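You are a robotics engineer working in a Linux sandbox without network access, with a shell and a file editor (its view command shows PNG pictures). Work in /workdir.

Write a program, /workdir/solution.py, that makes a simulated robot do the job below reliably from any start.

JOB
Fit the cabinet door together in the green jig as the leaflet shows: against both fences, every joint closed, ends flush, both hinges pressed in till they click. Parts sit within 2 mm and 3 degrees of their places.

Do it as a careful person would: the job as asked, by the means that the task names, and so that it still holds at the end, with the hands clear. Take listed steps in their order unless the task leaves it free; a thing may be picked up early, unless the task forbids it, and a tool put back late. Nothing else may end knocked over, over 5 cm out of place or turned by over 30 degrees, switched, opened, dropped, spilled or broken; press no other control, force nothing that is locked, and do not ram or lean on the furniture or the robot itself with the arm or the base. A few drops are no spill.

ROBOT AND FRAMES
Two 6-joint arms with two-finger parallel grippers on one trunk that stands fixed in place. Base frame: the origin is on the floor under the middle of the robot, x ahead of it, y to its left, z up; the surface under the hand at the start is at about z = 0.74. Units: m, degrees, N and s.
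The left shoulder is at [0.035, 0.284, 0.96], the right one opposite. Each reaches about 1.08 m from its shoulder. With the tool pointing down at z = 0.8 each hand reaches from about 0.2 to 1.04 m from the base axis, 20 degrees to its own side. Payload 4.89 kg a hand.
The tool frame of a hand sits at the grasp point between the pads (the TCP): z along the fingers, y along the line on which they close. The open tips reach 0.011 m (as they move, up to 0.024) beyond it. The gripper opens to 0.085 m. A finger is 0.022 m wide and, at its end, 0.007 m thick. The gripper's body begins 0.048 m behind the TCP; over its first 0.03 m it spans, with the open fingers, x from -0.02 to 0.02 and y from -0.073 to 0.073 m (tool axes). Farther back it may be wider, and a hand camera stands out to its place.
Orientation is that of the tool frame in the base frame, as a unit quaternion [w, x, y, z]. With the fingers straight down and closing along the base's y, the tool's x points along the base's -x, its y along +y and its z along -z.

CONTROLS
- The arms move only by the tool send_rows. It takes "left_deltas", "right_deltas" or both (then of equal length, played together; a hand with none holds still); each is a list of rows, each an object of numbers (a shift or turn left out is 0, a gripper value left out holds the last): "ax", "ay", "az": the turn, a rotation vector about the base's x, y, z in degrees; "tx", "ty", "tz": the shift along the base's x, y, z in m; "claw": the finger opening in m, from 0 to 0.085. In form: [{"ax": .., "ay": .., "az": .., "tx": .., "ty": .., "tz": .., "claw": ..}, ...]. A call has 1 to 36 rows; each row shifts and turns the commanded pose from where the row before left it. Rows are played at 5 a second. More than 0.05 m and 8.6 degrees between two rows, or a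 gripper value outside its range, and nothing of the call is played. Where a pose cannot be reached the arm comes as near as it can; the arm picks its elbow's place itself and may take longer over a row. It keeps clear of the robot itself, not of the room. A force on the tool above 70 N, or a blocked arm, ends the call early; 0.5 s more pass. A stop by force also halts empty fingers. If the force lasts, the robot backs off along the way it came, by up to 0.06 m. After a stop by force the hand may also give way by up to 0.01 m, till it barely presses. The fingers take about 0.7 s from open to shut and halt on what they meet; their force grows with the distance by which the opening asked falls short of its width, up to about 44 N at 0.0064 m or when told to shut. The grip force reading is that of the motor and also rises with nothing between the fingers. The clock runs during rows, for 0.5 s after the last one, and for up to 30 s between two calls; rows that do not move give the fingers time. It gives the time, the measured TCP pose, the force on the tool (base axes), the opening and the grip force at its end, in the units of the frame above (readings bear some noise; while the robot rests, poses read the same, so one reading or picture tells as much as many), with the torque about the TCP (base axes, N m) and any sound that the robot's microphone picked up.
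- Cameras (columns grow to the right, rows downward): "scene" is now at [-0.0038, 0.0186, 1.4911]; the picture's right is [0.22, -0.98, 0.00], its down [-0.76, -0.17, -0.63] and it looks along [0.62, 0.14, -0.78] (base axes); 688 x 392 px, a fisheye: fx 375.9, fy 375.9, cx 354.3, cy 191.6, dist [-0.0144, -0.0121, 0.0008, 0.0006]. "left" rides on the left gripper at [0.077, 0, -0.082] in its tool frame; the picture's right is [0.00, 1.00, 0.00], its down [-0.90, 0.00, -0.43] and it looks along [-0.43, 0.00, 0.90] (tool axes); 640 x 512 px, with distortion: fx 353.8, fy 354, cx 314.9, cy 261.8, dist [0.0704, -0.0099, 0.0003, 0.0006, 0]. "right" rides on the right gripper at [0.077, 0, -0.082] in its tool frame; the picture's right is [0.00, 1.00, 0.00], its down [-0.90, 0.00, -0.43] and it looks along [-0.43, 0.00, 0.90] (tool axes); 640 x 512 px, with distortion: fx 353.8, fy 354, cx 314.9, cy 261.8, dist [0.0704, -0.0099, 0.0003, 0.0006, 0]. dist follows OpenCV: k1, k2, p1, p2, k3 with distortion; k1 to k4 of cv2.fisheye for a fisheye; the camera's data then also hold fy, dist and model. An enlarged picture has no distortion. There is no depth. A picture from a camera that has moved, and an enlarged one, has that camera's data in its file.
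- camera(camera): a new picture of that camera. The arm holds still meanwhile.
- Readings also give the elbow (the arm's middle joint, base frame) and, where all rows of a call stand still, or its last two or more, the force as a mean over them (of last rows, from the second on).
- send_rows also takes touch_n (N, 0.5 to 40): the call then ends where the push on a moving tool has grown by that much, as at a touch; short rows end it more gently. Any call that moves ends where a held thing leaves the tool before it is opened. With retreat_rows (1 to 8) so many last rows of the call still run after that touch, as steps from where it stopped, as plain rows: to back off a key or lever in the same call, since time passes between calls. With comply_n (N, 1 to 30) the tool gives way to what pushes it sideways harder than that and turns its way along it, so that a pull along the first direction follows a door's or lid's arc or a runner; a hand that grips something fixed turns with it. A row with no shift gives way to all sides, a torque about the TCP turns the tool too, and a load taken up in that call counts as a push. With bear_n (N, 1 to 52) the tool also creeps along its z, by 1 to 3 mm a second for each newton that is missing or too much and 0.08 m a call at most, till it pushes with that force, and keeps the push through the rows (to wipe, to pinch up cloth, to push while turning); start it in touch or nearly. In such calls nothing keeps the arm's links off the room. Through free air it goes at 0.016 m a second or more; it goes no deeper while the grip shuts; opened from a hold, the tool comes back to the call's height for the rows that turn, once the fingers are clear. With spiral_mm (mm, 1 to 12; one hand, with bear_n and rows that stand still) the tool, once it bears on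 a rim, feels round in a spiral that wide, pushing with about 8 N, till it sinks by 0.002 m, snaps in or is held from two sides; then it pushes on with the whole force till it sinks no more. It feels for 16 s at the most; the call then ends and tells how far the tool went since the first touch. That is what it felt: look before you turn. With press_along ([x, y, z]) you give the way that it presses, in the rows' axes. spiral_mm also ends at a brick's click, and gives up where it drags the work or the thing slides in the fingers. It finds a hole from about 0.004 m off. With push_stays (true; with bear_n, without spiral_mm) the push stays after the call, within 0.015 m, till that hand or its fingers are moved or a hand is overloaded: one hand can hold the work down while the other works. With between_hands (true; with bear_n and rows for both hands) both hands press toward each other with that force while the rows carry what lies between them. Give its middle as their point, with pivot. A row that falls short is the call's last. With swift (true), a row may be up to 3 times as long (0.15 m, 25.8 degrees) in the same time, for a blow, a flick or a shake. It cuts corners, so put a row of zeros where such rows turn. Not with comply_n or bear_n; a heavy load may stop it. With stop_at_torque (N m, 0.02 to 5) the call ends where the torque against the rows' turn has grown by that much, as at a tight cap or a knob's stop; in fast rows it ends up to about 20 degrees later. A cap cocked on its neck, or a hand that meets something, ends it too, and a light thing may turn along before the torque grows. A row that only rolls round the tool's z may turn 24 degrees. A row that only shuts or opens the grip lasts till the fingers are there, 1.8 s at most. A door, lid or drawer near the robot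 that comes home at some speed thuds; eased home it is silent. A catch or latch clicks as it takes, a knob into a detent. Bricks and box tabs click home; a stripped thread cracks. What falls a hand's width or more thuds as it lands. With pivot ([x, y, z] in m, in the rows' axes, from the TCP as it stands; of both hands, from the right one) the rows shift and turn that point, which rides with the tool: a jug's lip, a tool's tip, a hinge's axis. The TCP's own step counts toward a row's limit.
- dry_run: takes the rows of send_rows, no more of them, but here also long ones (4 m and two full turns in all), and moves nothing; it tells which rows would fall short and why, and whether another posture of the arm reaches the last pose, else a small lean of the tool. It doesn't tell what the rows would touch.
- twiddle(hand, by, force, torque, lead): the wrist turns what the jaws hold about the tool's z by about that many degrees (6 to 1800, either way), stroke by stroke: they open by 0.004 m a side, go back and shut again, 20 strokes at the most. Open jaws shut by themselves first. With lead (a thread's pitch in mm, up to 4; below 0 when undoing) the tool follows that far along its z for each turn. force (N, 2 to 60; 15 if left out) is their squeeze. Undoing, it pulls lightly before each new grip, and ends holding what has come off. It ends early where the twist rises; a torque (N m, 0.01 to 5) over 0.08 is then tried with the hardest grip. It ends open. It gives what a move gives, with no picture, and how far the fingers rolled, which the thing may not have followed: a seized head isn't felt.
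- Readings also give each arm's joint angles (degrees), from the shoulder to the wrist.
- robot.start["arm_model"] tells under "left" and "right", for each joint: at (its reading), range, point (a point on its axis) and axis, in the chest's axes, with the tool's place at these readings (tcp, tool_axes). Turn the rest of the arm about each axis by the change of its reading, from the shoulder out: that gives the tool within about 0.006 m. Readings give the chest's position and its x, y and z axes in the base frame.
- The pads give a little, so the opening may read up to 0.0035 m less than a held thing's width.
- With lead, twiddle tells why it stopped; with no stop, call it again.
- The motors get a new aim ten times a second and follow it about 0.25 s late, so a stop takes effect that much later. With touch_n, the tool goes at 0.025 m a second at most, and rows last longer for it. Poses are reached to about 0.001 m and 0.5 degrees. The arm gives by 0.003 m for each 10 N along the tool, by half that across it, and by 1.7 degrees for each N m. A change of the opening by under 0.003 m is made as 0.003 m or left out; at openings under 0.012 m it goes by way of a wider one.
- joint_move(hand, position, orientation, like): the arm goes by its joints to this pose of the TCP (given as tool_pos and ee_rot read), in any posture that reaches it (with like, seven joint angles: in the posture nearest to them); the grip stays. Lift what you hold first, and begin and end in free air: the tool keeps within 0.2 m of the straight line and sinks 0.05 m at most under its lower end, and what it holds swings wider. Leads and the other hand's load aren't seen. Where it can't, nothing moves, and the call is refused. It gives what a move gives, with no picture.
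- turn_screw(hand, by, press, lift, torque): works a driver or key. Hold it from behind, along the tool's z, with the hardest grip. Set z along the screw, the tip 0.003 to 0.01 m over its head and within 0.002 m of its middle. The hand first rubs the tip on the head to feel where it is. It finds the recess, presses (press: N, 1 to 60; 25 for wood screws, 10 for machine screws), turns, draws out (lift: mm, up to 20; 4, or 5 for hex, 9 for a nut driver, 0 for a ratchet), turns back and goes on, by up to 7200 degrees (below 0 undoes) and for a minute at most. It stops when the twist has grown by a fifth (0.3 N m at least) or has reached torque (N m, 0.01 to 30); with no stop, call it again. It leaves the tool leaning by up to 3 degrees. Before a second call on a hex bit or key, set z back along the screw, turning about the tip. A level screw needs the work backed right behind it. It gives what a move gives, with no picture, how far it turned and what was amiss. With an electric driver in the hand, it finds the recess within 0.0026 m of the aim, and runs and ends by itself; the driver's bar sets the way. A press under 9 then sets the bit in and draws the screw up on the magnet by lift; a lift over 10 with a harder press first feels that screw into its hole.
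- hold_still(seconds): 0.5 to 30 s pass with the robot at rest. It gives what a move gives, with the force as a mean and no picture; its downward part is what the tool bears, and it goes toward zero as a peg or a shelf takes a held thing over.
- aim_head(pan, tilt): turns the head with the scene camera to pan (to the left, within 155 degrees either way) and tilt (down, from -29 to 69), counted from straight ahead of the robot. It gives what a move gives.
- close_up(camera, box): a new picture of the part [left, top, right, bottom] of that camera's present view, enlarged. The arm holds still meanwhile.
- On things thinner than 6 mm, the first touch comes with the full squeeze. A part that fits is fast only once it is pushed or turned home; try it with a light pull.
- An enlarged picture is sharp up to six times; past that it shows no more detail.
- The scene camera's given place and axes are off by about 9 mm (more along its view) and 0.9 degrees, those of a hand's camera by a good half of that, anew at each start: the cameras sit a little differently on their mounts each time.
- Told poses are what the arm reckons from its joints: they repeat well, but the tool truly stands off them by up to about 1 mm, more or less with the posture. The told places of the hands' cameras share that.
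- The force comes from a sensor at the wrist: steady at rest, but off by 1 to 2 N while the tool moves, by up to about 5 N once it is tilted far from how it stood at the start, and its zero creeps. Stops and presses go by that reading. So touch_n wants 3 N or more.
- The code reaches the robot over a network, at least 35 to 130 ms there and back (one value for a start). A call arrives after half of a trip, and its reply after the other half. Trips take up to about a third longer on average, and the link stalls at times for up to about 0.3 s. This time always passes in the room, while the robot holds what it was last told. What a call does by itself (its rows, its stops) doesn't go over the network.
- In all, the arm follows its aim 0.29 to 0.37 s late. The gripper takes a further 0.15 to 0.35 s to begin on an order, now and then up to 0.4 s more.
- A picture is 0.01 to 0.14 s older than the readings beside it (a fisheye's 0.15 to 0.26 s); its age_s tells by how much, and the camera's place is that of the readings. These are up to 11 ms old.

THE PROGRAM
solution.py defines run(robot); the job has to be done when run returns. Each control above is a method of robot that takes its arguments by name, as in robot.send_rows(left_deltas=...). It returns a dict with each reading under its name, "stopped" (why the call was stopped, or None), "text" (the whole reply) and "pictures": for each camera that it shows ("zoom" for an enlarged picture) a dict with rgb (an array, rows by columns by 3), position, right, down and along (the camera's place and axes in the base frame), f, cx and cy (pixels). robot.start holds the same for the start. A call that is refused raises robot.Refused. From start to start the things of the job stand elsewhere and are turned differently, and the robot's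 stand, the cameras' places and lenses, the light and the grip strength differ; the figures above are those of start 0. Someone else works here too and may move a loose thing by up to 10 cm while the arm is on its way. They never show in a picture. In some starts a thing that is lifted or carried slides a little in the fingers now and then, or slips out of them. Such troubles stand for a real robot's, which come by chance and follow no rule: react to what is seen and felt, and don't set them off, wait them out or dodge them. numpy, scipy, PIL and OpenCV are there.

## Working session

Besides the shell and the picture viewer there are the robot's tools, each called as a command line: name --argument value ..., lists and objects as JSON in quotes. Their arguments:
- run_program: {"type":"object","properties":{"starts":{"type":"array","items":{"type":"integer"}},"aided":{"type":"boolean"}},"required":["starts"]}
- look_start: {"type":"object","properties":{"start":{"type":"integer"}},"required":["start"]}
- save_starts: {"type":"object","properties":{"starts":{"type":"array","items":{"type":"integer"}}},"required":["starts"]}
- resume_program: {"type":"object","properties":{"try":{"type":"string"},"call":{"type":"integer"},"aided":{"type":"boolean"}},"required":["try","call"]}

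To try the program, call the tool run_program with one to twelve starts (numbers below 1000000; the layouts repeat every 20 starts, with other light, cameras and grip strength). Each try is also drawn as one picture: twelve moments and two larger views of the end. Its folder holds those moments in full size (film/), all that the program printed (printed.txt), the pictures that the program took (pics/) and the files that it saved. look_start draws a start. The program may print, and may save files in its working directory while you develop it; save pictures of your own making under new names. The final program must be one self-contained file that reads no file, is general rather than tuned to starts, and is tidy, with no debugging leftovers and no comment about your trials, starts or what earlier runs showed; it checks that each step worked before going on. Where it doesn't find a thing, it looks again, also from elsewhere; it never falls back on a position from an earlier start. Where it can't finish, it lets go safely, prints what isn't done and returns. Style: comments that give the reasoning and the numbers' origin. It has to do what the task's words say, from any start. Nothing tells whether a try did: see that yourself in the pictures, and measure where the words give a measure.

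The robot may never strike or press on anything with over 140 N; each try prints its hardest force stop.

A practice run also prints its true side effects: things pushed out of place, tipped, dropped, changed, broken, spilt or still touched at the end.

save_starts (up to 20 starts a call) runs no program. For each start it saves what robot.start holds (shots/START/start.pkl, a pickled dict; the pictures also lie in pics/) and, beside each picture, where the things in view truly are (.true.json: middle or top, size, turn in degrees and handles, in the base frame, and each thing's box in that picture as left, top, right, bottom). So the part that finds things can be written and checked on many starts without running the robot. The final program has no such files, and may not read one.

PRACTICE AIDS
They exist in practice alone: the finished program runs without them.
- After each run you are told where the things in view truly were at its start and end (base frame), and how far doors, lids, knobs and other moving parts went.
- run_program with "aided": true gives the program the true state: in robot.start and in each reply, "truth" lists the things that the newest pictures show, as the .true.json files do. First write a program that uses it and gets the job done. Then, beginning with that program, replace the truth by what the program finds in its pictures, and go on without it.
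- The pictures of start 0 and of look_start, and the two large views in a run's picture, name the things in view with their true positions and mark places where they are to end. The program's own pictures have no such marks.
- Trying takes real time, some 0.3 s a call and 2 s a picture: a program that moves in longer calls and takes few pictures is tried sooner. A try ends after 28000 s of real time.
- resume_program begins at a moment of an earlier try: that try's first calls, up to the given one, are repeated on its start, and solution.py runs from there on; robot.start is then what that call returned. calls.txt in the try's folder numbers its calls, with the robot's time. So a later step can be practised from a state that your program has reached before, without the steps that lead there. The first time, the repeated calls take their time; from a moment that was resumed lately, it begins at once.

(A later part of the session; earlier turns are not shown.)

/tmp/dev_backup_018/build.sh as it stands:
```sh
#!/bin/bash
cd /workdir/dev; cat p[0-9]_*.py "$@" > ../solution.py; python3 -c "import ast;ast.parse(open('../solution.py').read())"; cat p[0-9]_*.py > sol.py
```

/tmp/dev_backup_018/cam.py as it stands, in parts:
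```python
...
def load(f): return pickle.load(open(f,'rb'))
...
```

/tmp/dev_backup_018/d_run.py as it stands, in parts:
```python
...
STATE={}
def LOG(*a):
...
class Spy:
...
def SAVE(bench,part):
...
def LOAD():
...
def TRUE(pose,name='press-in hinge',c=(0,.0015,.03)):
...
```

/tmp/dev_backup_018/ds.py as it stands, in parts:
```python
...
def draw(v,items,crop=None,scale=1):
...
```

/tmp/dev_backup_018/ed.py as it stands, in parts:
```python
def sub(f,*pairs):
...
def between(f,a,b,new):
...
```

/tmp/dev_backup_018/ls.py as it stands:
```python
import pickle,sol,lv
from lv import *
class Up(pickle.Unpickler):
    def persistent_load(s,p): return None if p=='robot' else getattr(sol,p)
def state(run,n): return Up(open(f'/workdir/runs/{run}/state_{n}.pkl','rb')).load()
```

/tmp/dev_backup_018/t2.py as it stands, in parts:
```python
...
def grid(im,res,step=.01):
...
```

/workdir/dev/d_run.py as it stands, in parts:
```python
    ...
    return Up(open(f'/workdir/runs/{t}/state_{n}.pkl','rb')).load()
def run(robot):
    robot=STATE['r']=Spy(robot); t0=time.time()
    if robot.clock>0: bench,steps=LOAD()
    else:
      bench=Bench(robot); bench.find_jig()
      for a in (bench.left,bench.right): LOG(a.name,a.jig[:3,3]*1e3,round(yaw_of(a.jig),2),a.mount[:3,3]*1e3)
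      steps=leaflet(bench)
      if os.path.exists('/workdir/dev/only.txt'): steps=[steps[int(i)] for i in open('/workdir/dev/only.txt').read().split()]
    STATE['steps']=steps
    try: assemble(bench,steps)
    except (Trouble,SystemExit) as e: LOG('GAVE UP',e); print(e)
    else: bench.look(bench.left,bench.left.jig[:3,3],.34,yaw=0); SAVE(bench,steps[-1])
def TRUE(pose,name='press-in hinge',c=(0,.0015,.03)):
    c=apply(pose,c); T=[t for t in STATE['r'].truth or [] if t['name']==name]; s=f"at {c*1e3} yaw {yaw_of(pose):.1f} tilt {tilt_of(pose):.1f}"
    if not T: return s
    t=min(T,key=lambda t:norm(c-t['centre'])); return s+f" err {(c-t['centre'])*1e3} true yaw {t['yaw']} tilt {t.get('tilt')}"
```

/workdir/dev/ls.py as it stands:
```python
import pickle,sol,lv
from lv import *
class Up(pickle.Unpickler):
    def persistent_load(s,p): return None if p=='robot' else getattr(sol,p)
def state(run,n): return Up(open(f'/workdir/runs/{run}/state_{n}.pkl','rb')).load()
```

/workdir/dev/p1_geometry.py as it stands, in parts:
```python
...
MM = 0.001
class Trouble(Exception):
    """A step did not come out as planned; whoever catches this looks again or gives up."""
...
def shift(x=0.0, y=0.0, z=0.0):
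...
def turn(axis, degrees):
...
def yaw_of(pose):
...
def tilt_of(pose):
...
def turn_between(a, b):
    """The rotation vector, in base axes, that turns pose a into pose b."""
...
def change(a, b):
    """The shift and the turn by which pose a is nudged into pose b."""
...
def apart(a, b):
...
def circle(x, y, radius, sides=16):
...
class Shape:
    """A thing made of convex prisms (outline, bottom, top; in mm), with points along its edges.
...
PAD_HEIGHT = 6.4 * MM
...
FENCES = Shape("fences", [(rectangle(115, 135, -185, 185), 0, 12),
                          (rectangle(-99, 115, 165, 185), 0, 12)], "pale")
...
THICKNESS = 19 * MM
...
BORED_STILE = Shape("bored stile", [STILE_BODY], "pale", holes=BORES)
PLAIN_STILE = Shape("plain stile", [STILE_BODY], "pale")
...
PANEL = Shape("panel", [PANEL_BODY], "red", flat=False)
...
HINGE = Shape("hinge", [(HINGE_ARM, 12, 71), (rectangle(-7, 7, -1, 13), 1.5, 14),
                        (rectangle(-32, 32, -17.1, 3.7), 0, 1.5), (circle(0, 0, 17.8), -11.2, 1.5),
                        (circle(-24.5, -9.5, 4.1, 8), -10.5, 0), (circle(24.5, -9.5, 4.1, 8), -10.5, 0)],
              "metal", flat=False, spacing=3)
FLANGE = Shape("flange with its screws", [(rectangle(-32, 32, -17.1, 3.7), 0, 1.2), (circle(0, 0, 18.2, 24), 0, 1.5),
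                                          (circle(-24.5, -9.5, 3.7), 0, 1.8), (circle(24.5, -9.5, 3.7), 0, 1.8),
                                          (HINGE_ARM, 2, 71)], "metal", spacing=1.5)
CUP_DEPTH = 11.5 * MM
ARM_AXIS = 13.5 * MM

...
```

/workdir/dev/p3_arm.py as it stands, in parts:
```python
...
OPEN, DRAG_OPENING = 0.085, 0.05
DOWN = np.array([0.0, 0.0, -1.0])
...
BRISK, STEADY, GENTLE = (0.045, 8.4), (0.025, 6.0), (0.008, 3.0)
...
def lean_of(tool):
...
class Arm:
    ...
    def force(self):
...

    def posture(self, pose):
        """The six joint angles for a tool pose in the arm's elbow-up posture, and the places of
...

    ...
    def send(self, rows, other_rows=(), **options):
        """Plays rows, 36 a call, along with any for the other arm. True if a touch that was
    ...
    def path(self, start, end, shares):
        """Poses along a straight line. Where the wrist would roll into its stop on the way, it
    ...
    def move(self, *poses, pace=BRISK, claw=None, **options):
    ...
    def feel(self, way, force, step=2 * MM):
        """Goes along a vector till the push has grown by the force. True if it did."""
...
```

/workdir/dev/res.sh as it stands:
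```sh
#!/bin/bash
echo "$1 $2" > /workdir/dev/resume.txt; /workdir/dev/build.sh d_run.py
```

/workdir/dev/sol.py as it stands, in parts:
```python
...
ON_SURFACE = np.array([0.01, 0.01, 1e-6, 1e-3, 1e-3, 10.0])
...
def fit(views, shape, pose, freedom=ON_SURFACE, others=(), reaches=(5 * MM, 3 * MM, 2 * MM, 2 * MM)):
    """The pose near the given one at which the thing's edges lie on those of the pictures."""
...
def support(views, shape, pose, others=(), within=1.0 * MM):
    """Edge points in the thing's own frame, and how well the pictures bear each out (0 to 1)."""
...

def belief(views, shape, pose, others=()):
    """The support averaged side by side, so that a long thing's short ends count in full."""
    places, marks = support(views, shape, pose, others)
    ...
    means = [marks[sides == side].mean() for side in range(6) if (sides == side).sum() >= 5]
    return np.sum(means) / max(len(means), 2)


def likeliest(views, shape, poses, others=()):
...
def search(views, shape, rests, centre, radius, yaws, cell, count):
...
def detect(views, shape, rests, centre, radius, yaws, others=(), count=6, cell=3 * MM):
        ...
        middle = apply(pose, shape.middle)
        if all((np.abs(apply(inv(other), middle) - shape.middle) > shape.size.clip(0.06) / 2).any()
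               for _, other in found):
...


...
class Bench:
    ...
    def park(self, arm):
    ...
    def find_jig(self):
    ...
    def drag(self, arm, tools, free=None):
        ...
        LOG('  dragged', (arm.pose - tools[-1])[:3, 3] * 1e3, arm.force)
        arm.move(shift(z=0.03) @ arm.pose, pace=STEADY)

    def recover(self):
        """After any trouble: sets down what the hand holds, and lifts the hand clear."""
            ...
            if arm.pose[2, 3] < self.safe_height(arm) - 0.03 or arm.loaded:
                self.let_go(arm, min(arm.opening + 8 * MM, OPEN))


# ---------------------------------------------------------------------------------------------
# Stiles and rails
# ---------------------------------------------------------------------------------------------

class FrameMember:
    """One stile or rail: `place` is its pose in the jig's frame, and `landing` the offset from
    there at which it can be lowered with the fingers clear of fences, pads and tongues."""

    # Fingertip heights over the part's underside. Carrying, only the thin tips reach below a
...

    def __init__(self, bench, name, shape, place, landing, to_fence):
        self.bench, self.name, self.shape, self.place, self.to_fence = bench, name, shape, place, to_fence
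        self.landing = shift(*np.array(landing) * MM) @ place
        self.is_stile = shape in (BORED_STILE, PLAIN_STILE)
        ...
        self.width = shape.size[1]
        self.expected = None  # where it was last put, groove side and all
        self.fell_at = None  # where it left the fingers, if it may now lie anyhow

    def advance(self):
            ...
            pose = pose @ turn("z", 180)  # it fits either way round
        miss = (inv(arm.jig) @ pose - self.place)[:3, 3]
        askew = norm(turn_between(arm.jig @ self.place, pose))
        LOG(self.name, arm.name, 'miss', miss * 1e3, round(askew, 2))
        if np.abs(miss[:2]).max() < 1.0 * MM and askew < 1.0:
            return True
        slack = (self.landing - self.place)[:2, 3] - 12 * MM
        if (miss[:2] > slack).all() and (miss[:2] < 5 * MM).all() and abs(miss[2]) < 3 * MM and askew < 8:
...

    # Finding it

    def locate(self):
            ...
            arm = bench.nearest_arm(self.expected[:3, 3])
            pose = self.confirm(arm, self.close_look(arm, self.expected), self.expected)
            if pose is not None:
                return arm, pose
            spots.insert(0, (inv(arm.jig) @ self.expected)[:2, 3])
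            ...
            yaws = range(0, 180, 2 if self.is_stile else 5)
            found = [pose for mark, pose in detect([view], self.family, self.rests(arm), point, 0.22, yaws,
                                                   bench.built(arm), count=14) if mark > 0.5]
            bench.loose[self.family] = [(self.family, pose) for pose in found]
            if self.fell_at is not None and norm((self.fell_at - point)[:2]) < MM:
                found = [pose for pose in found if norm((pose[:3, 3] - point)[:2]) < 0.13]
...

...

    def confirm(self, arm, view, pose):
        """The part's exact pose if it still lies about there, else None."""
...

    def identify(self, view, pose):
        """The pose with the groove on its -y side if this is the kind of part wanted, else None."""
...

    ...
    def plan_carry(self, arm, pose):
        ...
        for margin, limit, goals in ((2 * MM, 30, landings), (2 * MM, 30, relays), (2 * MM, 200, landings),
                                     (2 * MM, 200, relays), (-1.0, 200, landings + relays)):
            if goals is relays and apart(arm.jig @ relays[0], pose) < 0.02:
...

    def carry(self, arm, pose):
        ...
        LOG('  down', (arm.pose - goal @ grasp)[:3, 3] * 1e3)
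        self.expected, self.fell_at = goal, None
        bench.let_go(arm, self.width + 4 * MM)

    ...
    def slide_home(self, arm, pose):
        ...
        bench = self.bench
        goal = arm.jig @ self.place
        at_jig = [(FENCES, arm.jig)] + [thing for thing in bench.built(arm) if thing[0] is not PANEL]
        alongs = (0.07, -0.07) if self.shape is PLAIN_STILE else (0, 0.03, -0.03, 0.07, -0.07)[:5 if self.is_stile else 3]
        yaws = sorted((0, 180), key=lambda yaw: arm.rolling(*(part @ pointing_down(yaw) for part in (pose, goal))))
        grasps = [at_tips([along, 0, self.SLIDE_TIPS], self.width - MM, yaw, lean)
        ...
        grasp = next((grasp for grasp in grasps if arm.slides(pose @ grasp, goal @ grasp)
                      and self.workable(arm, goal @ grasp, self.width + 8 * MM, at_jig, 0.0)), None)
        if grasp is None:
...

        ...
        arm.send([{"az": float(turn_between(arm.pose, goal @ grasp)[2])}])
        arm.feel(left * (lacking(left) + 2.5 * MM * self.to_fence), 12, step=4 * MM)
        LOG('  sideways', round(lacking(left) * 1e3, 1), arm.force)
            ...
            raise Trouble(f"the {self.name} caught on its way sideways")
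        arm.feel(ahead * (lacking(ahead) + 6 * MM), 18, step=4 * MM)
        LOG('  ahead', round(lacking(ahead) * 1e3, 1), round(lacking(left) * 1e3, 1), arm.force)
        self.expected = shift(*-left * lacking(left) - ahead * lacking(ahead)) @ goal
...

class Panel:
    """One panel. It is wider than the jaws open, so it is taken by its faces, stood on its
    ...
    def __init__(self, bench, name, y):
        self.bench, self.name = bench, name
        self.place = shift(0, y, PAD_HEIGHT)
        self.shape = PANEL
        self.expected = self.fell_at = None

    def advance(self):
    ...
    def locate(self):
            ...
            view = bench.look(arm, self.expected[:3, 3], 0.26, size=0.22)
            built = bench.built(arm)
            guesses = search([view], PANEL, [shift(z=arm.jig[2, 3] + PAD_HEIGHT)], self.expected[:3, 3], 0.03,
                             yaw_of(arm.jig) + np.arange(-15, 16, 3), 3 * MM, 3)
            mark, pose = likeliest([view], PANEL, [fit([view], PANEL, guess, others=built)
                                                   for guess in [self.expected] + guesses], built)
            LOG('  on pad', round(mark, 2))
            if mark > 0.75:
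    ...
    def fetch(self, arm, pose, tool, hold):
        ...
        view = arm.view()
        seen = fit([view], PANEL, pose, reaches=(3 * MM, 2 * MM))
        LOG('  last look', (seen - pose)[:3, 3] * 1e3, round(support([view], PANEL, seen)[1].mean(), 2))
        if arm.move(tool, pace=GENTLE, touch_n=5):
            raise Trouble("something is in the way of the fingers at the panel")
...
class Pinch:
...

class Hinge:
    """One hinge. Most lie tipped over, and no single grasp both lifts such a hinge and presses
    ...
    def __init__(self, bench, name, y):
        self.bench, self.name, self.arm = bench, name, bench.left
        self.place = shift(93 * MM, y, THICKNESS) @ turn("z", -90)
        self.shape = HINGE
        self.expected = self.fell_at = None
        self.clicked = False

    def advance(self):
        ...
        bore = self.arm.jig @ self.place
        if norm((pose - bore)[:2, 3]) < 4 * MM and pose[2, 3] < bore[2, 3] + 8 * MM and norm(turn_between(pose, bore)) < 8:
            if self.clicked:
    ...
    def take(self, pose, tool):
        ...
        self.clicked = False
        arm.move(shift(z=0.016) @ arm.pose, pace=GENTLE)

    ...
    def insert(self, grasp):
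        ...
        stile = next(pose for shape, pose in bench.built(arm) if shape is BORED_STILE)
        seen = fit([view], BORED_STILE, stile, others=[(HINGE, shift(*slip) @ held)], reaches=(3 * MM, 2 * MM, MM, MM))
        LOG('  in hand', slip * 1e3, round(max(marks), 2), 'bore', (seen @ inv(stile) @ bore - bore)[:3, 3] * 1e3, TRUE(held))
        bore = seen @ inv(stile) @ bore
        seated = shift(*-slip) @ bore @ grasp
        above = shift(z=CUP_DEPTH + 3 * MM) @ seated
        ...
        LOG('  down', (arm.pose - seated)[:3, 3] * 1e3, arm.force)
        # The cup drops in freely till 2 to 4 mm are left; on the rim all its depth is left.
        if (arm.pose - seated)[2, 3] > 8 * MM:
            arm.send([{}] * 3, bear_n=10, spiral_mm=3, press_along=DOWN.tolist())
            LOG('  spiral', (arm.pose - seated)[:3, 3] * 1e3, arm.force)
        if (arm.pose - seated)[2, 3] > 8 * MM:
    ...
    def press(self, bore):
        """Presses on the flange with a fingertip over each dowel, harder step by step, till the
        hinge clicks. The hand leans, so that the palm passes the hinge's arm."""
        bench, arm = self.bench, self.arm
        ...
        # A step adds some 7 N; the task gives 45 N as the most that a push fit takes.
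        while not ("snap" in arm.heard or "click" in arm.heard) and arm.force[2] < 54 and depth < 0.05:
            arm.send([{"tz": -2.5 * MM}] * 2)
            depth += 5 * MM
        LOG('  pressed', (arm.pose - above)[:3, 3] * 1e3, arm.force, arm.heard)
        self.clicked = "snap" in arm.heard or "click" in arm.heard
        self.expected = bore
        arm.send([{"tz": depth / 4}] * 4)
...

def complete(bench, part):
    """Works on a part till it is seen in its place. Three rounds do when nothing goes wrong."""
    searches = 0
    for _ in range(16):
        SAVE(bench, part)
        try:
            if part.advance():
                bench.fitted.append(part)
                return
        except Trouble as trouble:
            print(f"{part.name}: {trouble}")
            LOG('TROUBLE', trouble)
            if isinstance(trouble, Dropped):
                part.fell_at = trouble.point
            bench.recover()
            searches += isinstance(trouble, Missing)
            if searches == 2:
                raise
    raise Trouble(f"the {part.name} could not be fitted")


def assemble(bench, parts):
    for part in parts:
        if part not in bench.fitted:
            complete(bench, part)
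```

```bash
cd /workdir/dev; grep -H -A1 "in hand" ../runs/01[5-8]*/log.txt | grep -v '^--' | cut -c1-150 | head -20; cat > q.py <<'E'
from ls import *
ims=[]
for run,n in (('018_start0',566),('018_start0',627),('018_start14',453)):
    v=load(run,n); jig=v.info['jig']
    grasp=Hinge.grasp(90,0,50,14); held=v.tool@inv(grasp)
    fl=[fit([v], FLANGE, held @ shift(0, y * MM, z * MM), np.array([0.01, 0.002, 0.01, 1, 1, 1]),reaches=np.array([3, 2, 2, 1, 1, 0.5, 0.5]) * MM) for y in range(-9, 10, 3) for z in (0, -6)]
    m=[support([v], FLANGE, f, within=0.4 * MM)[1].mean() for f in fl]; f=fl[int(np.argmax(m))]
    stile=jig@shift(.087)@turn('z',-90)
    seen = fit([v], BORED_STILE, stile, others=[(HINGE, f)], reaches=(3 * MM, 2 * MM, MM, MM))
    print(run,n,'held',yaw_of(held),'flange',yaw_of(f),change(held,f)*[1e3,1e3,1e3,1,1,1],'stile',yaw_of(stile),yaw_of(seen))
    ims.append(draw(v,[(FLANGE,f),(BORED_STILE,seen)]))
grid(ims,3,640)
E
python3 q.py
```

```text
../runs/015_start5/log.txt:[91 178s]   in hand [0.28 0.57 0.  ] [ 0.   -0.   -2.57] 0.49 at [819.16 -49.22 818.75] yaw -89.6 tilt 0.2 err [5.16 0.78 2
../runs/015_start5/log.txt-[92 179s]   down [ 0.41 -0.17 15.06] [ 0.3 -1.   1.4]
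../runs/015_start5/log.txt:[145 275s]   in hand [-1.   0.5 -0. ] [-0.    0.    0.18] 0.74 at [818.26 150.89 818.75] yaw -89.8 tilt 0.2 err [ 2.26 -0.1
../runs/015_start5/log.txt-[146 277s]   down [ 0.21  0.23 12.61] [-0.2 -0.1  1.3]
../runs/016_start5/log.txt:[91 178s]   in hand [-0.    0.35  1.16] 0.74 bore [ 0.74 -0.69  0.  ] [-0.   -0.   -0.06] at [828.71 -49.02 886.69] yaw -89
../runs/016_start5/log.txt-[94 184s]   down [ 0.17 -0.23  4.02] [-0.3 -0.6  1.9]
../runs/017_start10/log.txt:[39 79s]   in hand [1.55 0.03 2.06] [-0.11  0.11 -0.07] 0.84 0.056
../runs/017_start10/log.txt-[41 82s] STOPPED stopped in row 3 (left hand): the held thing left the tool; the commanded pose is now the measured one
../runs/017_start10/log.txt:[121 218s]   in hand [ 0.76 -0.53 -0.21] [ 0.01  0.38 -0.31] 0.8 0.05
../runs/017_start10/log.txt-[124 224s]   down [ 0.34 -0.2   0.1 ]
../runs/017_start10/log.txt:[137 247s]   in hand [-1.72 -0.52 -0.61] [-0.45 -0.51 -0.02] 0.7 0.05
../runs/017_start10/log.txt-[140 253s]   down [-0.77 -0.22 -0.2 ]
../runs/017_start4/log.txt:[38 72s]   in hand [-0.71 -0.07  1.61] [0.15 0.08 0.03] 0.87 0.056
../runs/017_start4/log.txt-[39 76s]   down [-0.02 -0.24  0.  ]
../runs/017_start4/log.txt:[71 132s]   in hand [-1.06 -0.7   0.55] [-0.33  0.41 -0.12] 0.59 0.0501
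../runs/017_start4/log.txt-[73 136s]   down [0.17 0.07 0.1 ]
../runs/017_start4/log.txt:[138 261s]   in hand [0.69 0.76 1.43] [ 0.03  0.06 -0.18] 0.8 0.0501
../runs/017_start4/log.txt-[139 264s]   down [ 0.13 -0.08 -0.3 ]
../runs/017_start4/log.txt:[152 285s]   in hand [0.37 0.95 0.97] [-0.04  0.17 -0.2 ] 0.82 0.0501
../runs/017_start4/log.txt-[154 289s]   down [ 0.2   0.32 -0.2 ]
018_start0 566 held -89.52871210847776 flange -89.43344225074156 [ -5.24   0.71 -14.06  -0.13   0.09   0.1 ] stile -89.81779759425004 -89.76114243725114
018_start0 627 held -89.88552307038671 flange -89.832451463662 [ 0.07 -0.28  0.78  0.06 -1.08  0.05] stile -89.81779759425004 -89.82273890960062
018_start14 453 held -89.30495834514932 flange -88.13608758189834 [-7.7  -0.18  0.82 -0.28  0.25  1.17] stile -89.675002492977 -89.61151943885089
```

View /tmp/a.png

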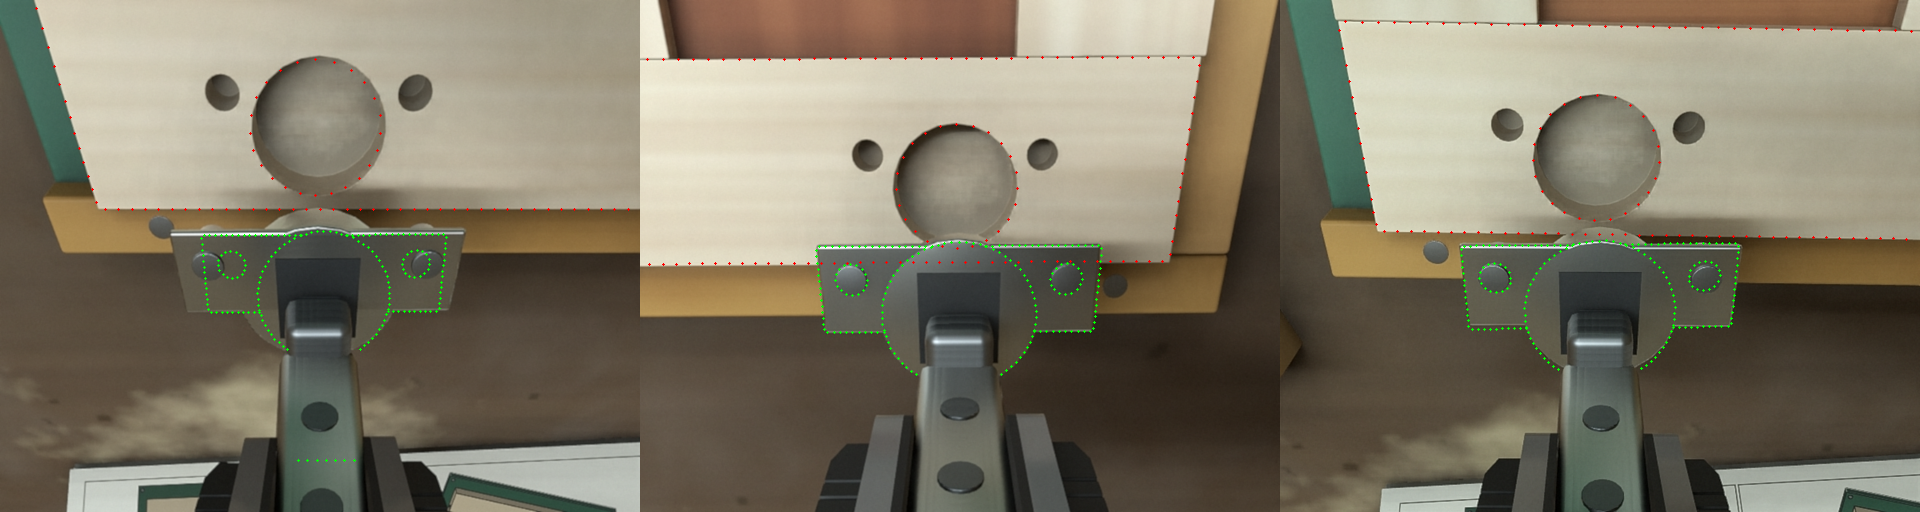

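```bash
cd /workdir/dev; cat > q.py <<'E'
from ls import *
ims=[]
for run,n in (('018_start0',566),('018_start0',627),('018_start14',453)):
    v=load(run,n); jig=v.info['jig']; lean=round(lean_of(v.tool)/10)*10
    grasp=Hinge.grasp(90,lean,50,14); held=v.tool@inv(grasp)
    fl=[fit([v], FLANGE, held @ shift(0, y * MM, z * MM), np.array([0.01, 0.002, 0.01, 1, 1, 1]),reaches=np.array([3, 2, 2, 1, 1, 0.5, 0.5]) * MM) for y in range(-9, 10, 3) for z in (0, -6)]
    m=[support([v], FLANGE, f, within=0.4 * MM)[1].mean() for f in fl]; f=fl[int(np.argmax(m))]
    stile=jig@shift(.087)@turn('z',-90)
    seen = fit([v], BORED_STILE, stile, others=[(HINGE, f)], reaches=(3 * MM, 2 * MM, MM, MM))
    bore=jig@shift(.093,.1*np.sign(held[1,3]-jig[1,3]),THICKNESS)@turn('z',-90); b0=seen@inv(stile)@bore
    print(run,n,lean,'held',round(yaw_of(held),2),'flange',round(yaw_of(f),2),change(held,f)*[1e3,1e3,1e3,1,1,1],'stile',round(yaw_of(stile),2),round(yaw_of(seen),2))
    for R,r in ((17.8,4.35),(17.7,4.2),(17.9,4.5)):
        SEAT=Shape('seat',[],'pale',holes=[(circle(0,0,R,48),0),(circle(-24.5,-9.5,r,24),0),(circle(24.5,-9.5,r,24),0)])
        for fr in (ON_SURFACE,np.array([.01,.01,.01,1e-3,1e-3,10])):
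            b=fit([v],SEAT,b0,fr,others=[(HINGE,f)],reaches=np.array([1,1,.5,.5])*MM)
            print('   ',R,change(b0,b)*[1e3,1e3,1e3,1,1,1],support([v],SEAT,b,within=.3*MM)[1].mean().round(2))
    ims.append(draw(v,[(FLANGE,f),(SEAT,b)],2)[50:750,280:1000])
cv2.imwrite('/tmp/a.png',np.hstack(ims[1:]))
E
python3 q.py
```

```text
018_start0 566 20 held -89.53 flange -89.32 [ 0.88 -0.89 -0.15 -0.04 -0.29  0.2 ] stile -89.82 -89.76
    17.8 [-0.53  0.88  0.    0.   -0.   -0.02] 0.77
    17.8 [-1.02  0.81  1.73 -0.    0.    0.01] 0.88
    17.7 [-0.6   0.85  0.    0.   -0.   -0.01] 0.64
    17.7 [-1.25  0.81  2.38 -0.   -0.    0.04] 0.86
    17.9 [-0.47  0.85  0.   -0.   -0.    0.06] 0.77
    17.9 [-0.73  0.83  0.95 -0.    0.    0.07] 0.83
018_start0 627 0 held -89.89 flange -89.83 [ 0.07 -0.28  0.78  0.06 -1.08  0.05] stile -89.82 -89.82
    17.8 [ 0.11 -0.48  0.   -0.    0.    0.05] 0.82
    17.8 [-0.07 -0.52  1.69 -0.    0.    0.07] 0.85
    17.7 [ 0.06 -0.51  0.    0.    0.    0.04] 0.75
    17.7 [-0.18 -0.52  2.36 -0.   -0.    0.07] 0.85
    17.9 [ 0.18 -0.5   0.   -0.    0.    0.1 ] 0.77
    17.9 [ 0.12 -0.5   0.73 -0.    0.    0.07] 0.8
018_start14 453 10 held -89.3 flange -89.45 [ 0.39 -0.2  -0.18 -0.21 -0.8  -0.14] stile -89.68 -89.63
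    17.8 [-0.05  0.3   0.   -0.   -0.   -0.03] 0.89
    17.8 [-0.27  0.29  0.81 -0.    0.   -0.02] 0.89
    17.7 [-0.12  0.31  0.   -0.   -0.   -0.08] 0.83
    17.7 [-0.53  0.26  1.64 -0.   -0.    0.02] 0.87
    17.9 [-0.01  0.3  -0.   -0.    0.    0.02] 0.87
    17.9 [-0.    0.3  -0.01 -0.    0.    0.03] 0.87
```

View /tmp/a.png

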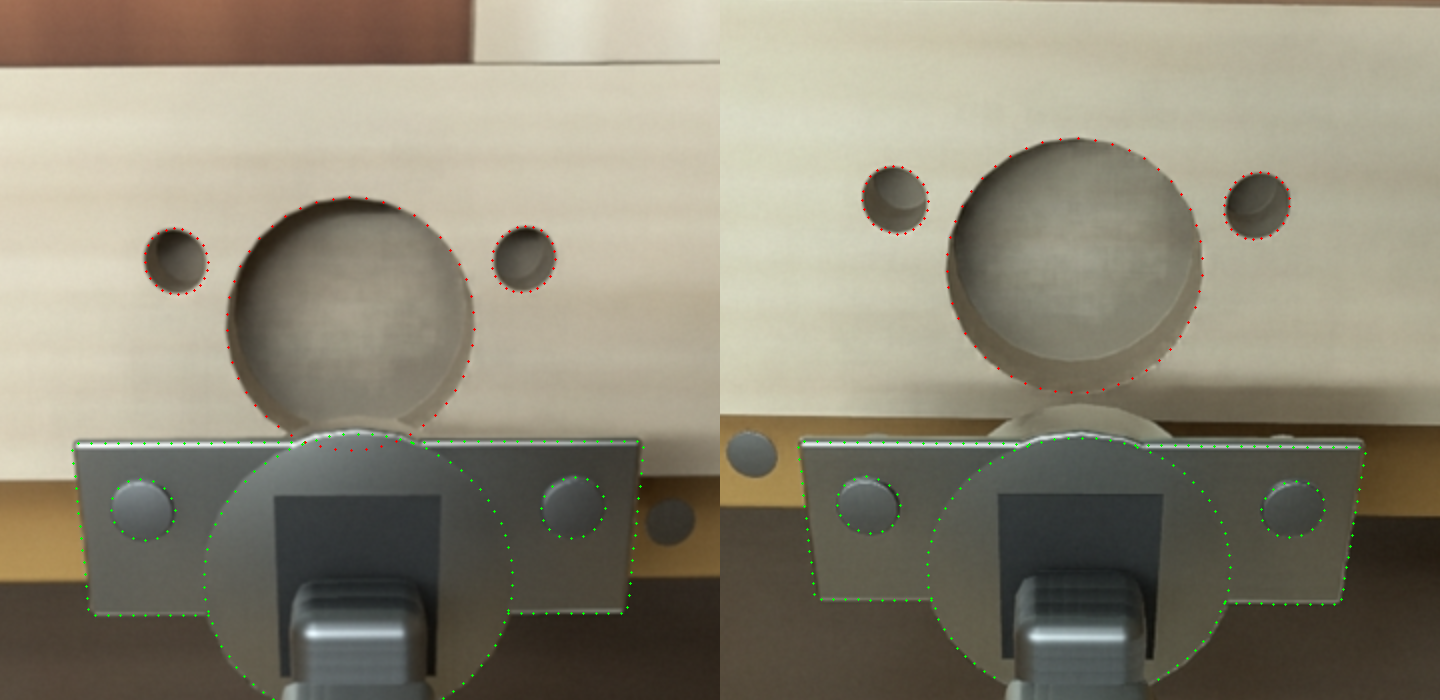

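```bash
cd /workdir/dev; cat > q.py <<'E'
from ed import *
sub('p1_geometry.py','''CUP_DEPTH = 11.5 * MM
''','''SEAT = Shape("bore with its dowel holes", [], "pale",
             holes=[(circle(0, 0, 17.8, 48), 0), (circle(-24.5, -9.5, 4.35, 24), 0), (circle(24.5, -9.5, 4.35, 24), 0)])
CUP_DEPTH = 11.5 * MM
''')
sub('p2_vision.py','''def belief(views, shape, pose, others=()):
    """The support averaged side by side, so that a long thing's short ends count in full."""''',
'''def belief(views, shape, pose, others=(), sides_needed=2):
    """The support averaged side by side, so that a long thing's short ends count in full."""''',
'max(len(means), 2)','max(len(means), sides_needed)',
'shape.size.clip(0.06) / 2','shape.size.clip(0.08) / 2')
s=open('p4_bench.py').read().rstrip()+'''


class Part:
    """A part of the door. `place` is its pose in the jig's frame, and `tolerance` how far from
    there, along x and y, it may be seen; the rest of the task's 2 mm is left to the cameras."""

    def __init__(self, bench, name, shape, place, tolerance=None):
        self.bench, self.name, self.shape, self.place, self.tolerance = bench, name, shape, place, tolerance
        self.expected = None  # where it was last put
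        self.fell_at = None  # where it left the fingers, if it may now lie anyhow
        self.slides, self.slid_by, self.trim = 0, None, np.zeros(2)

    def confirm(self, arm, view, pose, radius, yaws):
        """The part's exact pose if it lies level about there, and the belief in that."""
        built = self.bench.built(arm)
        near = fit([view], self.shape, pose, others=built)
        mark = belief([view], self.shape, near, built, sides_needed=1)
        if mark > 0.82:
            return mark, near
        guesses = search([view], self.shape, [shift(*-pose[:2, 3]) @ pose], pose[:3, 3], radius, yaws, 2 * MM, 3)
        return likeliest([view], self.shape, [near] + [fit([view], self.shape, guess, others=built)
                                                       for guess in guesses], built)

    def sits(self, arm, pose):
        """Whether the part is in its place. Each slide that fails to better it earns some grace."""
        off = change(arm.jig @ self.place, pose)
        grace = min(self.slides, 6) * 0.15 * MM
        LOG(self.name, arm.name, 'miss', off[:3] * 1e3, off[5].round(2), TRUE(pose, self.shape.name, self.shape.size * [0, 0, 0] + [0, 0, .003 if self.shape is PANEL else .0095]))
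        if ((np.abs(off[:2]) > self.tolerance + grace).any() or abs(off[2]) > 3 * MM
                or np.radians(norm(off[3:])) * self.shape.radius > MM + grace):
            return False
        # Later checks look from elsewhere, which by itself makes a difference of up to 0.7 mm.
        self.tolerance, self.slides, self.slid_by = 1.3 * MM, 0, None
        self.expected, self.fell_at = arm.jig @ self.place, None
        return True

    def aim(self, arm, pose):
        """Where to slide the part. Pads give, and hand and camera disagree by a millimetre or so;
        a slide that follows a near miss therefore aims beyond the place by most of that miss."""
        miss = (pose - arm.jig @ self.place)[:2, 3]
        again = self.slid_by is arm and norm(miss) < 4 * MM
        self.trim = again * (self.trim - 0.7 * miss).clip(-2.5 * MM, 2.5 * MM)
        self.slides, self.slid_by = self.slides + 1, arm
        return shift(*self.trim) @ arm.jig @ self.place


'''
open('p4_bench.py','w').write(s)
f='p5_wood.py'
sub(f,'''class FrameMember:
    """One stile or rail: `place` is its pose in the jig's frame, and `landing` the offset from
    there at which it can be lowered with the fingers clear of fences, pads and tongues."""''',
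'''class FrameMember(Part):
    """One stile or rail. `landing` is the offset from its place at which it can be lowered with
    the fingers clear of fences, pads and tongues."""''',
'''        self.bench, self.name, self.shape, self.place, self.to_fence = bench, name, shape, place, to_fence
''','''        # Where a stop sets the place, the picture only has to confirm it.
        super().__init__(bench, name, shape, place, np.array([1.0, 1.0 if to_fence else 0.55]) * MM)
        self.to_fence = to_fence
''',
'''        self.expected = None  # where it was last put, groove side and all
        self.fell_at = None  # where it left the fingers, if it may now lie anyhow
''','',
'''        miss = (inv(arm.jig) @ pose - self.place)[:3, 3]
        askew = norm(turn_between(arm.jig @ self.place, pose))
        LOG(self.name, arm.name, 'miss', miss * 1e3, round(askew, 2))
        if np.abs(miss[:2]).max() < 1.0 * MM and askew < 1.0:
            return True
''','''        if self.sits(arm, pose):
            return True
        miss = (inv(arm.jig) @ pose - self.place)[:3, 3]
        askew = norm(turn_between(arm.jig @ self.place, pose))
''',
'''            pose = self.confirm(arm, self.close_look(arm, self.expected), self.expected)
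            if pose is not None:
''','''            mark, pose = self.confirm(arm, self.close_look(arm, self.expected), self.expected, 0.02, range(-6, 7, 2))
            LOG('  confirm', round(mark, 2))
            if mark > 0.6:
''',
'''            found = [pose for mark, pose in detect([view], self.family, self.rests(arm), point, 0.22, yaws,
                                                   bench.built(arm), count=14) if mark > 0.5]
            bench.loose[self.family] = [(self.family, pose) for pose in found]
''','''            sightings = detect([view], self.family, self.rests(arm), point, 0.22, yaws, bench.built(arm), count=14)
            LOG('  seen', np.array([m for m, p in sightings]))
            bench.loose[self.family] = [(self.family, pose) for mark, pose in sightings if mark > 0.62]
            found = [pose for mark, pose in sightings if mark > 0.5]
''',
'''(2 * MM, 200, relays), (-1.0, 200, landings + relays)):''','''(2 * MM, 200, relays), (-1.0, 200, landings), (-1.0, 200, relays)):''',
'''        goal = arm.jig @ self.place
        at_jig = [(FENCES, arm.jig)] + [thing for thing in bench.built(arm) if thing[0] is not PANEL]
        alongs = (0.07, -0.07) if self.shape is PLAIN_STILE else (0, 0.03, -0.03, 0.07, -0.07)[:5 if self.is_stile else 3]
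''','''        goal = self.aim(arm, pose)
        at_jig = [(FENCES, arm.jig)] + [thing for thing in bench.built(arm) if thing[0] is not PANEL]
        # Once the rails are in, a stile can only be taken beside the panels.
        alongs = (0, 0.06, -0.06, 0.045, -0.045, 0.075, -0.075) if self.is_stile else (0, 0.03, -0.03)
''',
'''                      and self.workable(arm, goal @ grasp, self.width + 8 * MM, at_jig, 0.0)), None)''',
'''                      and all(self.workable(arm, part @ grasp, self.width + 8 * MM, at_jig, MM)
                              for part in (pose, goal))), None)''',
'''2.5 * MM * self.to_fence''','''3 * MM * self.to_fence''',
'''        arm.feel(ahead * (lacking(ahead) + 6 * MM), 18, step=4 * MM)
''','''        # Aiming 6 mm too far presses with some 15 N; a joint that has resisted gets twice that.
        firmness = 2 if self.slides > 2 and (goal - pose)[:3, 3] @ ahead > 1.5 * MM else 1
        arm.feel(ahead * (lacking(ahead) + 6 * MM * firmness), 18 * firmness, step=4 * MM)
''')
between(f,'    def confirm(','    def identify(','')
f='p6_panel.py'
sub(f,'class Panel:','class Panel(Part):',
'''        self.bench, self.name = bench, name
        self.place = shift(0, y, PAD_HEIGHT)
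        self.shape = PANEL
        self.expected = self.fell_at = None
''','''        super().__init__(bench, name, PANEL, shift(0, y, PAD_HEIGHT), 0.65 * MM)
''',
'''        miss = (inv(arm.jig) @ pose - self.place)[:3, 3]
        askew = turn_between(arm.jig, pose)[2]
        LOG(self.name, arm.name, 'miss', miss * 1e3, round(askew, 2), TRUE(pose, 'door panel', (0, 0, .003)))
        if np.abs(miss[:2]).max() < 0.8 * MM and abs(miss[2]) < 3 * MM and abs(askew) < 0.6:
            return True
''','''        if self.sits(arm, pose):
            return True
        miss = (inv(arm.jig) @ pose - self.place)[:3, 3]
        askew = turn_between(arm.jig, pose)[2]
''',
'''            built = bench.built(arm)
            guesses = search([view], PANEL, [shift(z=arm.jig[2, 3] + PAD_HEIGHT)], self.expected[:3, 3], 0.03,
                             yaw_of(arm.jig) + np.arange(-15, 16, 3), 3 * MM, 3)
            mark, pose = likeliest([view], PANEL, [fit([view], PANEL, guess, others=built)
                                                   for guess in [self.expected] + guesses], built)
''','''            mark, pose = self.confirm(arm, view, self.expected, 0.03, range(-15, 16, 3))
''',
'''        seen = fit([view], PANEL, pose, reaches=(3 * MM, 2 * MM))
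        LOG('  last look', (seen - pose)[:3, 3] * 1e3, round(support([view], PANEL, seen)[1].mean(), 2))
''','''        mark = support([view], PANEL, fit([view], PANEL, pose, reaches=(3 * MM, 2 * MM)))[1].mean()
        LOG('  last look', round(mark, 2))
        if mark < 0.3:
            raise Trouble(f"the {self.name} is no longer where it was")
''',
'''        goal = arm.jig @ self.place
        level =''','''        goal = self.aim(arm, pose)
        level =''',
'''        self.expected, self.fell_at = goal, None
        self.bench.drag''','''        self.expected, self.fell_at = arm.jig @ self.place, None
        self.bench.drag''')
f='p7_hinge.py'
sub(f,'class Hinge:','class Hinge(Part):',
'''        self.bench, self.name, self.arm = bench, name, bench.left
        self.place = shift(93 * MM, y, THICKNESS) @ turn("z", -90)
        self.shape = HINGE
        self.expected = self.fell_at = None
        self.clicked = False
''','''        super().__init__(bench, name, HINGE, shift(93 * MM, y, THICKNESS) @ turn("z", -90))
        self.arm = bench.left
''',
'''        self.clicked = False
        arm.move(shift(z=0.016)''','''        arm.move(shift(z=0.016)''')
between(f,'        if norm((pose - bore)[:2, 3]) < 4 * MM','    # Finding it','''        # Upright and this low, it can only be in the bore, even if the door has shifted.
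        if norm((pose - bore)[:2, 3]) < 0.025 and pose[2, 3] < bore[2, 3] + 8 * MM and tilt_of(pose) < 8:
            return self.press(shift(*(pose - bore)[:2, 3]) @ bore)
        grasp, goal = self.plan(self.levelled(pose))
        self.take(pose, self.levelled(pose) @ grasp)
        if apart(goal, bore) < MM:
            return self.press(self.insert(grasp))
        self.set_down(grasp, goal)
        return False

''')
between(f,'        seen = fit([view], BORED_STILE','        seated =','''        hidden = [(HINGE, shift(*slip) @ held)]
        rough = fit([view], BORED_STILE, stile, others=hidden) @ inv(stile) @ bore
        bore = fit([view], SEAT, rough, others=hidden, reaches=np.array([2, 2, 1, 0.5, 0.5]) * MM)
        LOG('  in hand', slip * 1e3, round(max(marks), 2), 'bore', (bore - arm.jig @ self.place)[:3, 3] * 1e3, support([view], SEAT, bore, hidden)[1].mean().round(2), TRUE(held))
''')
sub(f,'''        # The cup drops in freely till 2 to 4 mm are left; on the rim all its depth is left.
        if (arm.pose - seated)[2, 3] > 8 * MM:
            arm.send([{}] * 3, bear_n=10, spiral_mm=3, press_along=DOWN.tolist())
''','''        # The cup drops in freely till 2 to 4 mm are left. If it stops higher up, a firmer push
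        # lets its bevel centre it; only on the rim itself does it have to feel round.
        if (arm.pose - seated)[2, 3] > 6 * MM:
            arm.feel([0, 0, -0.016], 12)
            LOG('  firmer', (arm.pose - seated)[:3, 3] * 1e3, arm.force)
        if (arm.pose - seated)[2, 3] > 8 * MM:
            arm.send([{}] * 3, bear_n=10, spiral_mm=2, press_along=DOWN.tolist())
''','''        hinge clicks. The hand leans, so that the palm passes the hinge's arm."""''',
'''        hinge clicks; True if it did. The hand leans, so that the palm passes the hinge's arm."""''',
'''        while not ("snap" in arm.heard or "click" in arm.heard) and arm.force[2] < 54 and depth < 0.05:
''','''        while not arm.heard_click() and arm.force[2] < 54 and depth < 0.05:
''',
'''        self.clicked = "snap" in arm.heard or "click" in arm.heard
''','''        # Should the microphone miss the click, the flange's lying on the wood tells as much.
        home = arm.heard_click() or (arm.force[2] >= 54 and (above - arm.pose)[2, 3] > 11.8 * MM)
''',
'''        arm.move(shift(z=0.03) @ arm.pose, pace=STEADY)
''','''        arm.move(shift(z=0.03) @ arm.pose, pace=STEADY)
        return home
''')
sub('p3_arm.py','''    def posture(self, pose):''','''    def heard_click(self):
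        return "snap" in self.heard or "click" in self.heard

    def posture(self, pose):''')
between('p8_job.py','def complete(',None,'''def complete(bench, part):
    """Works on a part till it is seen in its place. Three rounds do when nothing goes wrong."""
    if part in bench.fitted:
        bench.fitted.remove(part)
    searches, troubled = 0, False
    for _ in range(20):
        SAVE(bench, part)
        try:
            if troubled:
                bench.recover()
            troubled = False
            if part.advance():
                bench.fitted.append(part)
                return
        except Trouble as trouble:
            print(f"{part.name}: {trouble}")
            LOG('TROUBLE', trouble)
            troubled = True
            if isinstance(trouble, Dropped):
                part.fell_at = trouble.point
            searches += isinstance(trouble, Missing)
            if searches == 2:
                raise
    raise Trouble(f"the {part.name} could not be fitted")


def with_checks(parts):
    """The parts in order, with two rounds in which earlier ones are checked and set right: before
    the plain stile hides the panels' last edges, and after the hinges have been pressed in."""
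    return parts[:6] + parts[:5] + parts[6:] + [part for part in parts if isinstance(part, FrameMember)]


def run(robot):
    bench = Bench(robot)
    parts = leaflet(bench)
    try:
        bench.find_jig()
        for part in with_checks(parts):
            complete(bench, part)
        print("The door is together.")
    except (Trouble, robot.Refused) as trouble:
        left_over = ", ".join(part.name for part in parts if part not in bench.fitted)
        print(f"Stopping because {trouble}. Not fitted: {left_over}.")
    finally:
        bench.withdraw()


''')
sub('p4_bench.py','''                self.let_go(arm, min(arm.opening + 8 * MM, OPEN))
''','''                self.let_go(arm, min(arm.opening + 8 * MM, OPEN))

    def withdraw(self):
        """Leaves both hands empty and away from the door."""
        try:
            if self.working is not None:
                self.recover()
                self.park(self.working)
        except Trouble as trouble:
            print(f"The hands could not be drawn back: {trouble}.")
''')
between('d_run.py','def run(robot):','def TRUE(','''def run(robot):
    robot=STATE['r']=Spy(robot); t0=time.time()
    if robot.clock>0: bench,steps=LOAD()
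    else:
      bench=Bench(robot); bench.find_jig()
      for a in (bench.left,bench.right): LOG(a.name,a.jig[:3,3]*1e3,round(yaw_of(a.jig),2),a.mount[:3,3]*1e3)
      steps=leaflet(bench)
      if os.path.exists('/workdir/dev/only.txt'): steps=[steps[int(i)] for i in open('/workdir/dev/only.txt').read().split()]
      else: steps=with_checks(steps)
    STATE['steps']=steps; STATE['bench']=bench
    if os.path.exists('/workdir/dev/hook.py'): exec(open('/workdir/dev/hook.py').read(),globals())
    try:
        while steps: complete(bench,steps[0]); last=steps.pop(0)
    except (Trouble,SystemExit) as e: LOG('GAVE UP',e); print(e)
    else: LOG('DONE'); bench.look(bench.left,bench.left.jig[:3,3],.34,yaw=0); SAVE(bench,last)
    bench.withdraw()
''')
sub('d_run.py',"if t['name']==name]","if t['name']==name.replace('panel','door panel')]")
E
python3 q.py && ./build.sh d_run.py && python3 -m pyflakes sol.py 2>&1 | grep -v -E "'(LOG|TRUE|SAVE)'" | head
```

```text
python3.13: No module named pyflakes
```

run_program --starts '[9,14,11]' --aided true

```text
start 9: the program ran to its end; ended at 844 s after 466 calls; force stops 0; side effects: none; picture: runs/019_start9/film.png
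truly, at the start (base frame, m): bored stile middle [0.837, 0.333, 0.749], turned 1.0 degrees; plain stile middle [0.872, 0.442, 0.749], turned 1.0 degrees; end rail middle [0.799, -0.219, 0.749], turned -21.0 degrees; middle rail middle [0.641, -0.121, 0.749], turned 4.0 degrees; end rail middle [0.71, -0.384, 0.749], turned -17.0 degrees; door panel middle [0.939, -0.245, 0.801], turned 0.0 degrees; door panel middle [1.009, -0.239, 0.801], turned 0.0 degrees; press-in hinge middle [0.705, 0.511, 0.749], turned 23.0 degrees; press-in hinge middle [0.842, 0.612, 0.749], turned 62.0 degrees; panel holder middle [0.974, -0.242, 0.757], turned -85.0 degrees; hinge holder middle [0.82, 0.53, 0.751], turned 0.0 degrees
truly, at the end (base frame, m): bored stile middle [0.912, 0.1, 0.761], turned -90.0 degrees; plain stile middle [0.737, 0.1, 0.761], turned -90.0 degrees; end rail middle [0.824, 0.24, 0.761], turned -90.0 degrees; middle rail middle [0.825, 0.1, 0.761], turned 90.0 degrees; end rail middle [0.825, -0.04, 0.761], turned 90.0 degrees; door panel middle [0.826, 0.17, 0.761], turned -90.0 degrees; door panel middle [0.826, 0.03, 0.761], turned -89.0 degrees; press-in hinge middle [0.919, 0.0, 0.802], turned -90.0 degrees; press-in hinge middle [0.919, 0.2, 0.802], turned -90.0 degrees; hinge holder middle [0.82, 0.53, 0.751], turned 0.0 degrees

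start 14: the program ran to its end; ended at 730 s after 426 calls; force stops 0; side effects: none; picture: runs/019_start14/film.png
truly, at the start (base frame, m): bored stile middle [0.696, 0.333, 0.749], turned -8.0 degrees; plain stile middle [0.738, 0.434, 0.749], turned -1.0 degrees; end rail middle [0.622, -0.281, 0.749], turned 76.0 degrees; middle rail middle [0.615, -0.188, 0.749], turned -98.0 degrees; end rail middle [0.767, -0.42, 0.749], turned 44.0 degrees; door panel middle [0.827, -0.24, 0.801], turned 0.0 degrees; door panel middle [0.894, -0.219, 0.801], turned 0.0 degrees; press-in hinge middle [0.69, 0.549, 0.792], turned -17.0 degrees; press-in hinge middle [0.854, 0.553, 0.759], turned -52.0 degrees; hinge holder middle [0.736, 0.534, 0.751], turned -17.0 degrees; panel holder middle [0.86, -0.229, 0.757], turned -72.0 degrees
truly, at the end (base frame, m):

start 11: the program ran to its end; ended at 789 s after 442 calls; force stops 0; side effects: none; picture: runs/019_start11/film.png
truly, at the start (base frame, m): bored stile middle [0.912, 0.032, 0.749], turned -88.0 degrees; plain stile middle [0.748, 0.323, 0.749], turned 167.0 degrees; end rail middle [0.81, -0.456, 0.749], turned 97.0 degrees; middle rail middle [0.659, -0.181, 0.749], turned -94.0 degrees; end rail middle [0.605, -0.461, 0.749], turned -40.0 degrees; door panel middle [0.722, -0.304, 0.801], turned 0.0 degrees; door panel middle [0.788, -0.282, 0.801], turned 0.0 degrees; press-in hinge middle [0.728, 0.629, 0.749], turned 105.0 degrees; press-in hinge middle [0.812, 0.591, 0.749], turned -169.0 degrees; panel holder middle [0.755, -0.293, 0.757], turned -72.0 degrees
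truly, at the end (base frame, m): bored stile middle [0.812, 0.05, 0.761], turned -90.0 degrees; plain stile middle [0.638, 0.05, 0.761], turned -90.0 degrees; end rail middle [0.725, -0.09, 0.761], turned 90.0 degrees; middle rail middle [0.725, 0.05, 0.761], turned -90.0 degrees; end rail middle [0.725, 0.19, 0.761], turned -90.0 degrees; door panel middle [0.725, 0.12, 0.761], turned -90.0 degrees; door panel middle [0.724, -0.02, 0.761], turned -90.0 degrees; press-in hinge middle [0.819, 0.15, 0.802], turned -90.0 degrees; press-in hinge middle [0.819, -0.05, 0.802], turned -90.0 degrees; hinge holder middle [0.688, 0.516, 0.751], turned 0.0 degrees; panel holder middle [0.755, -0.293, 0.757], turned -72.0 degrees
```

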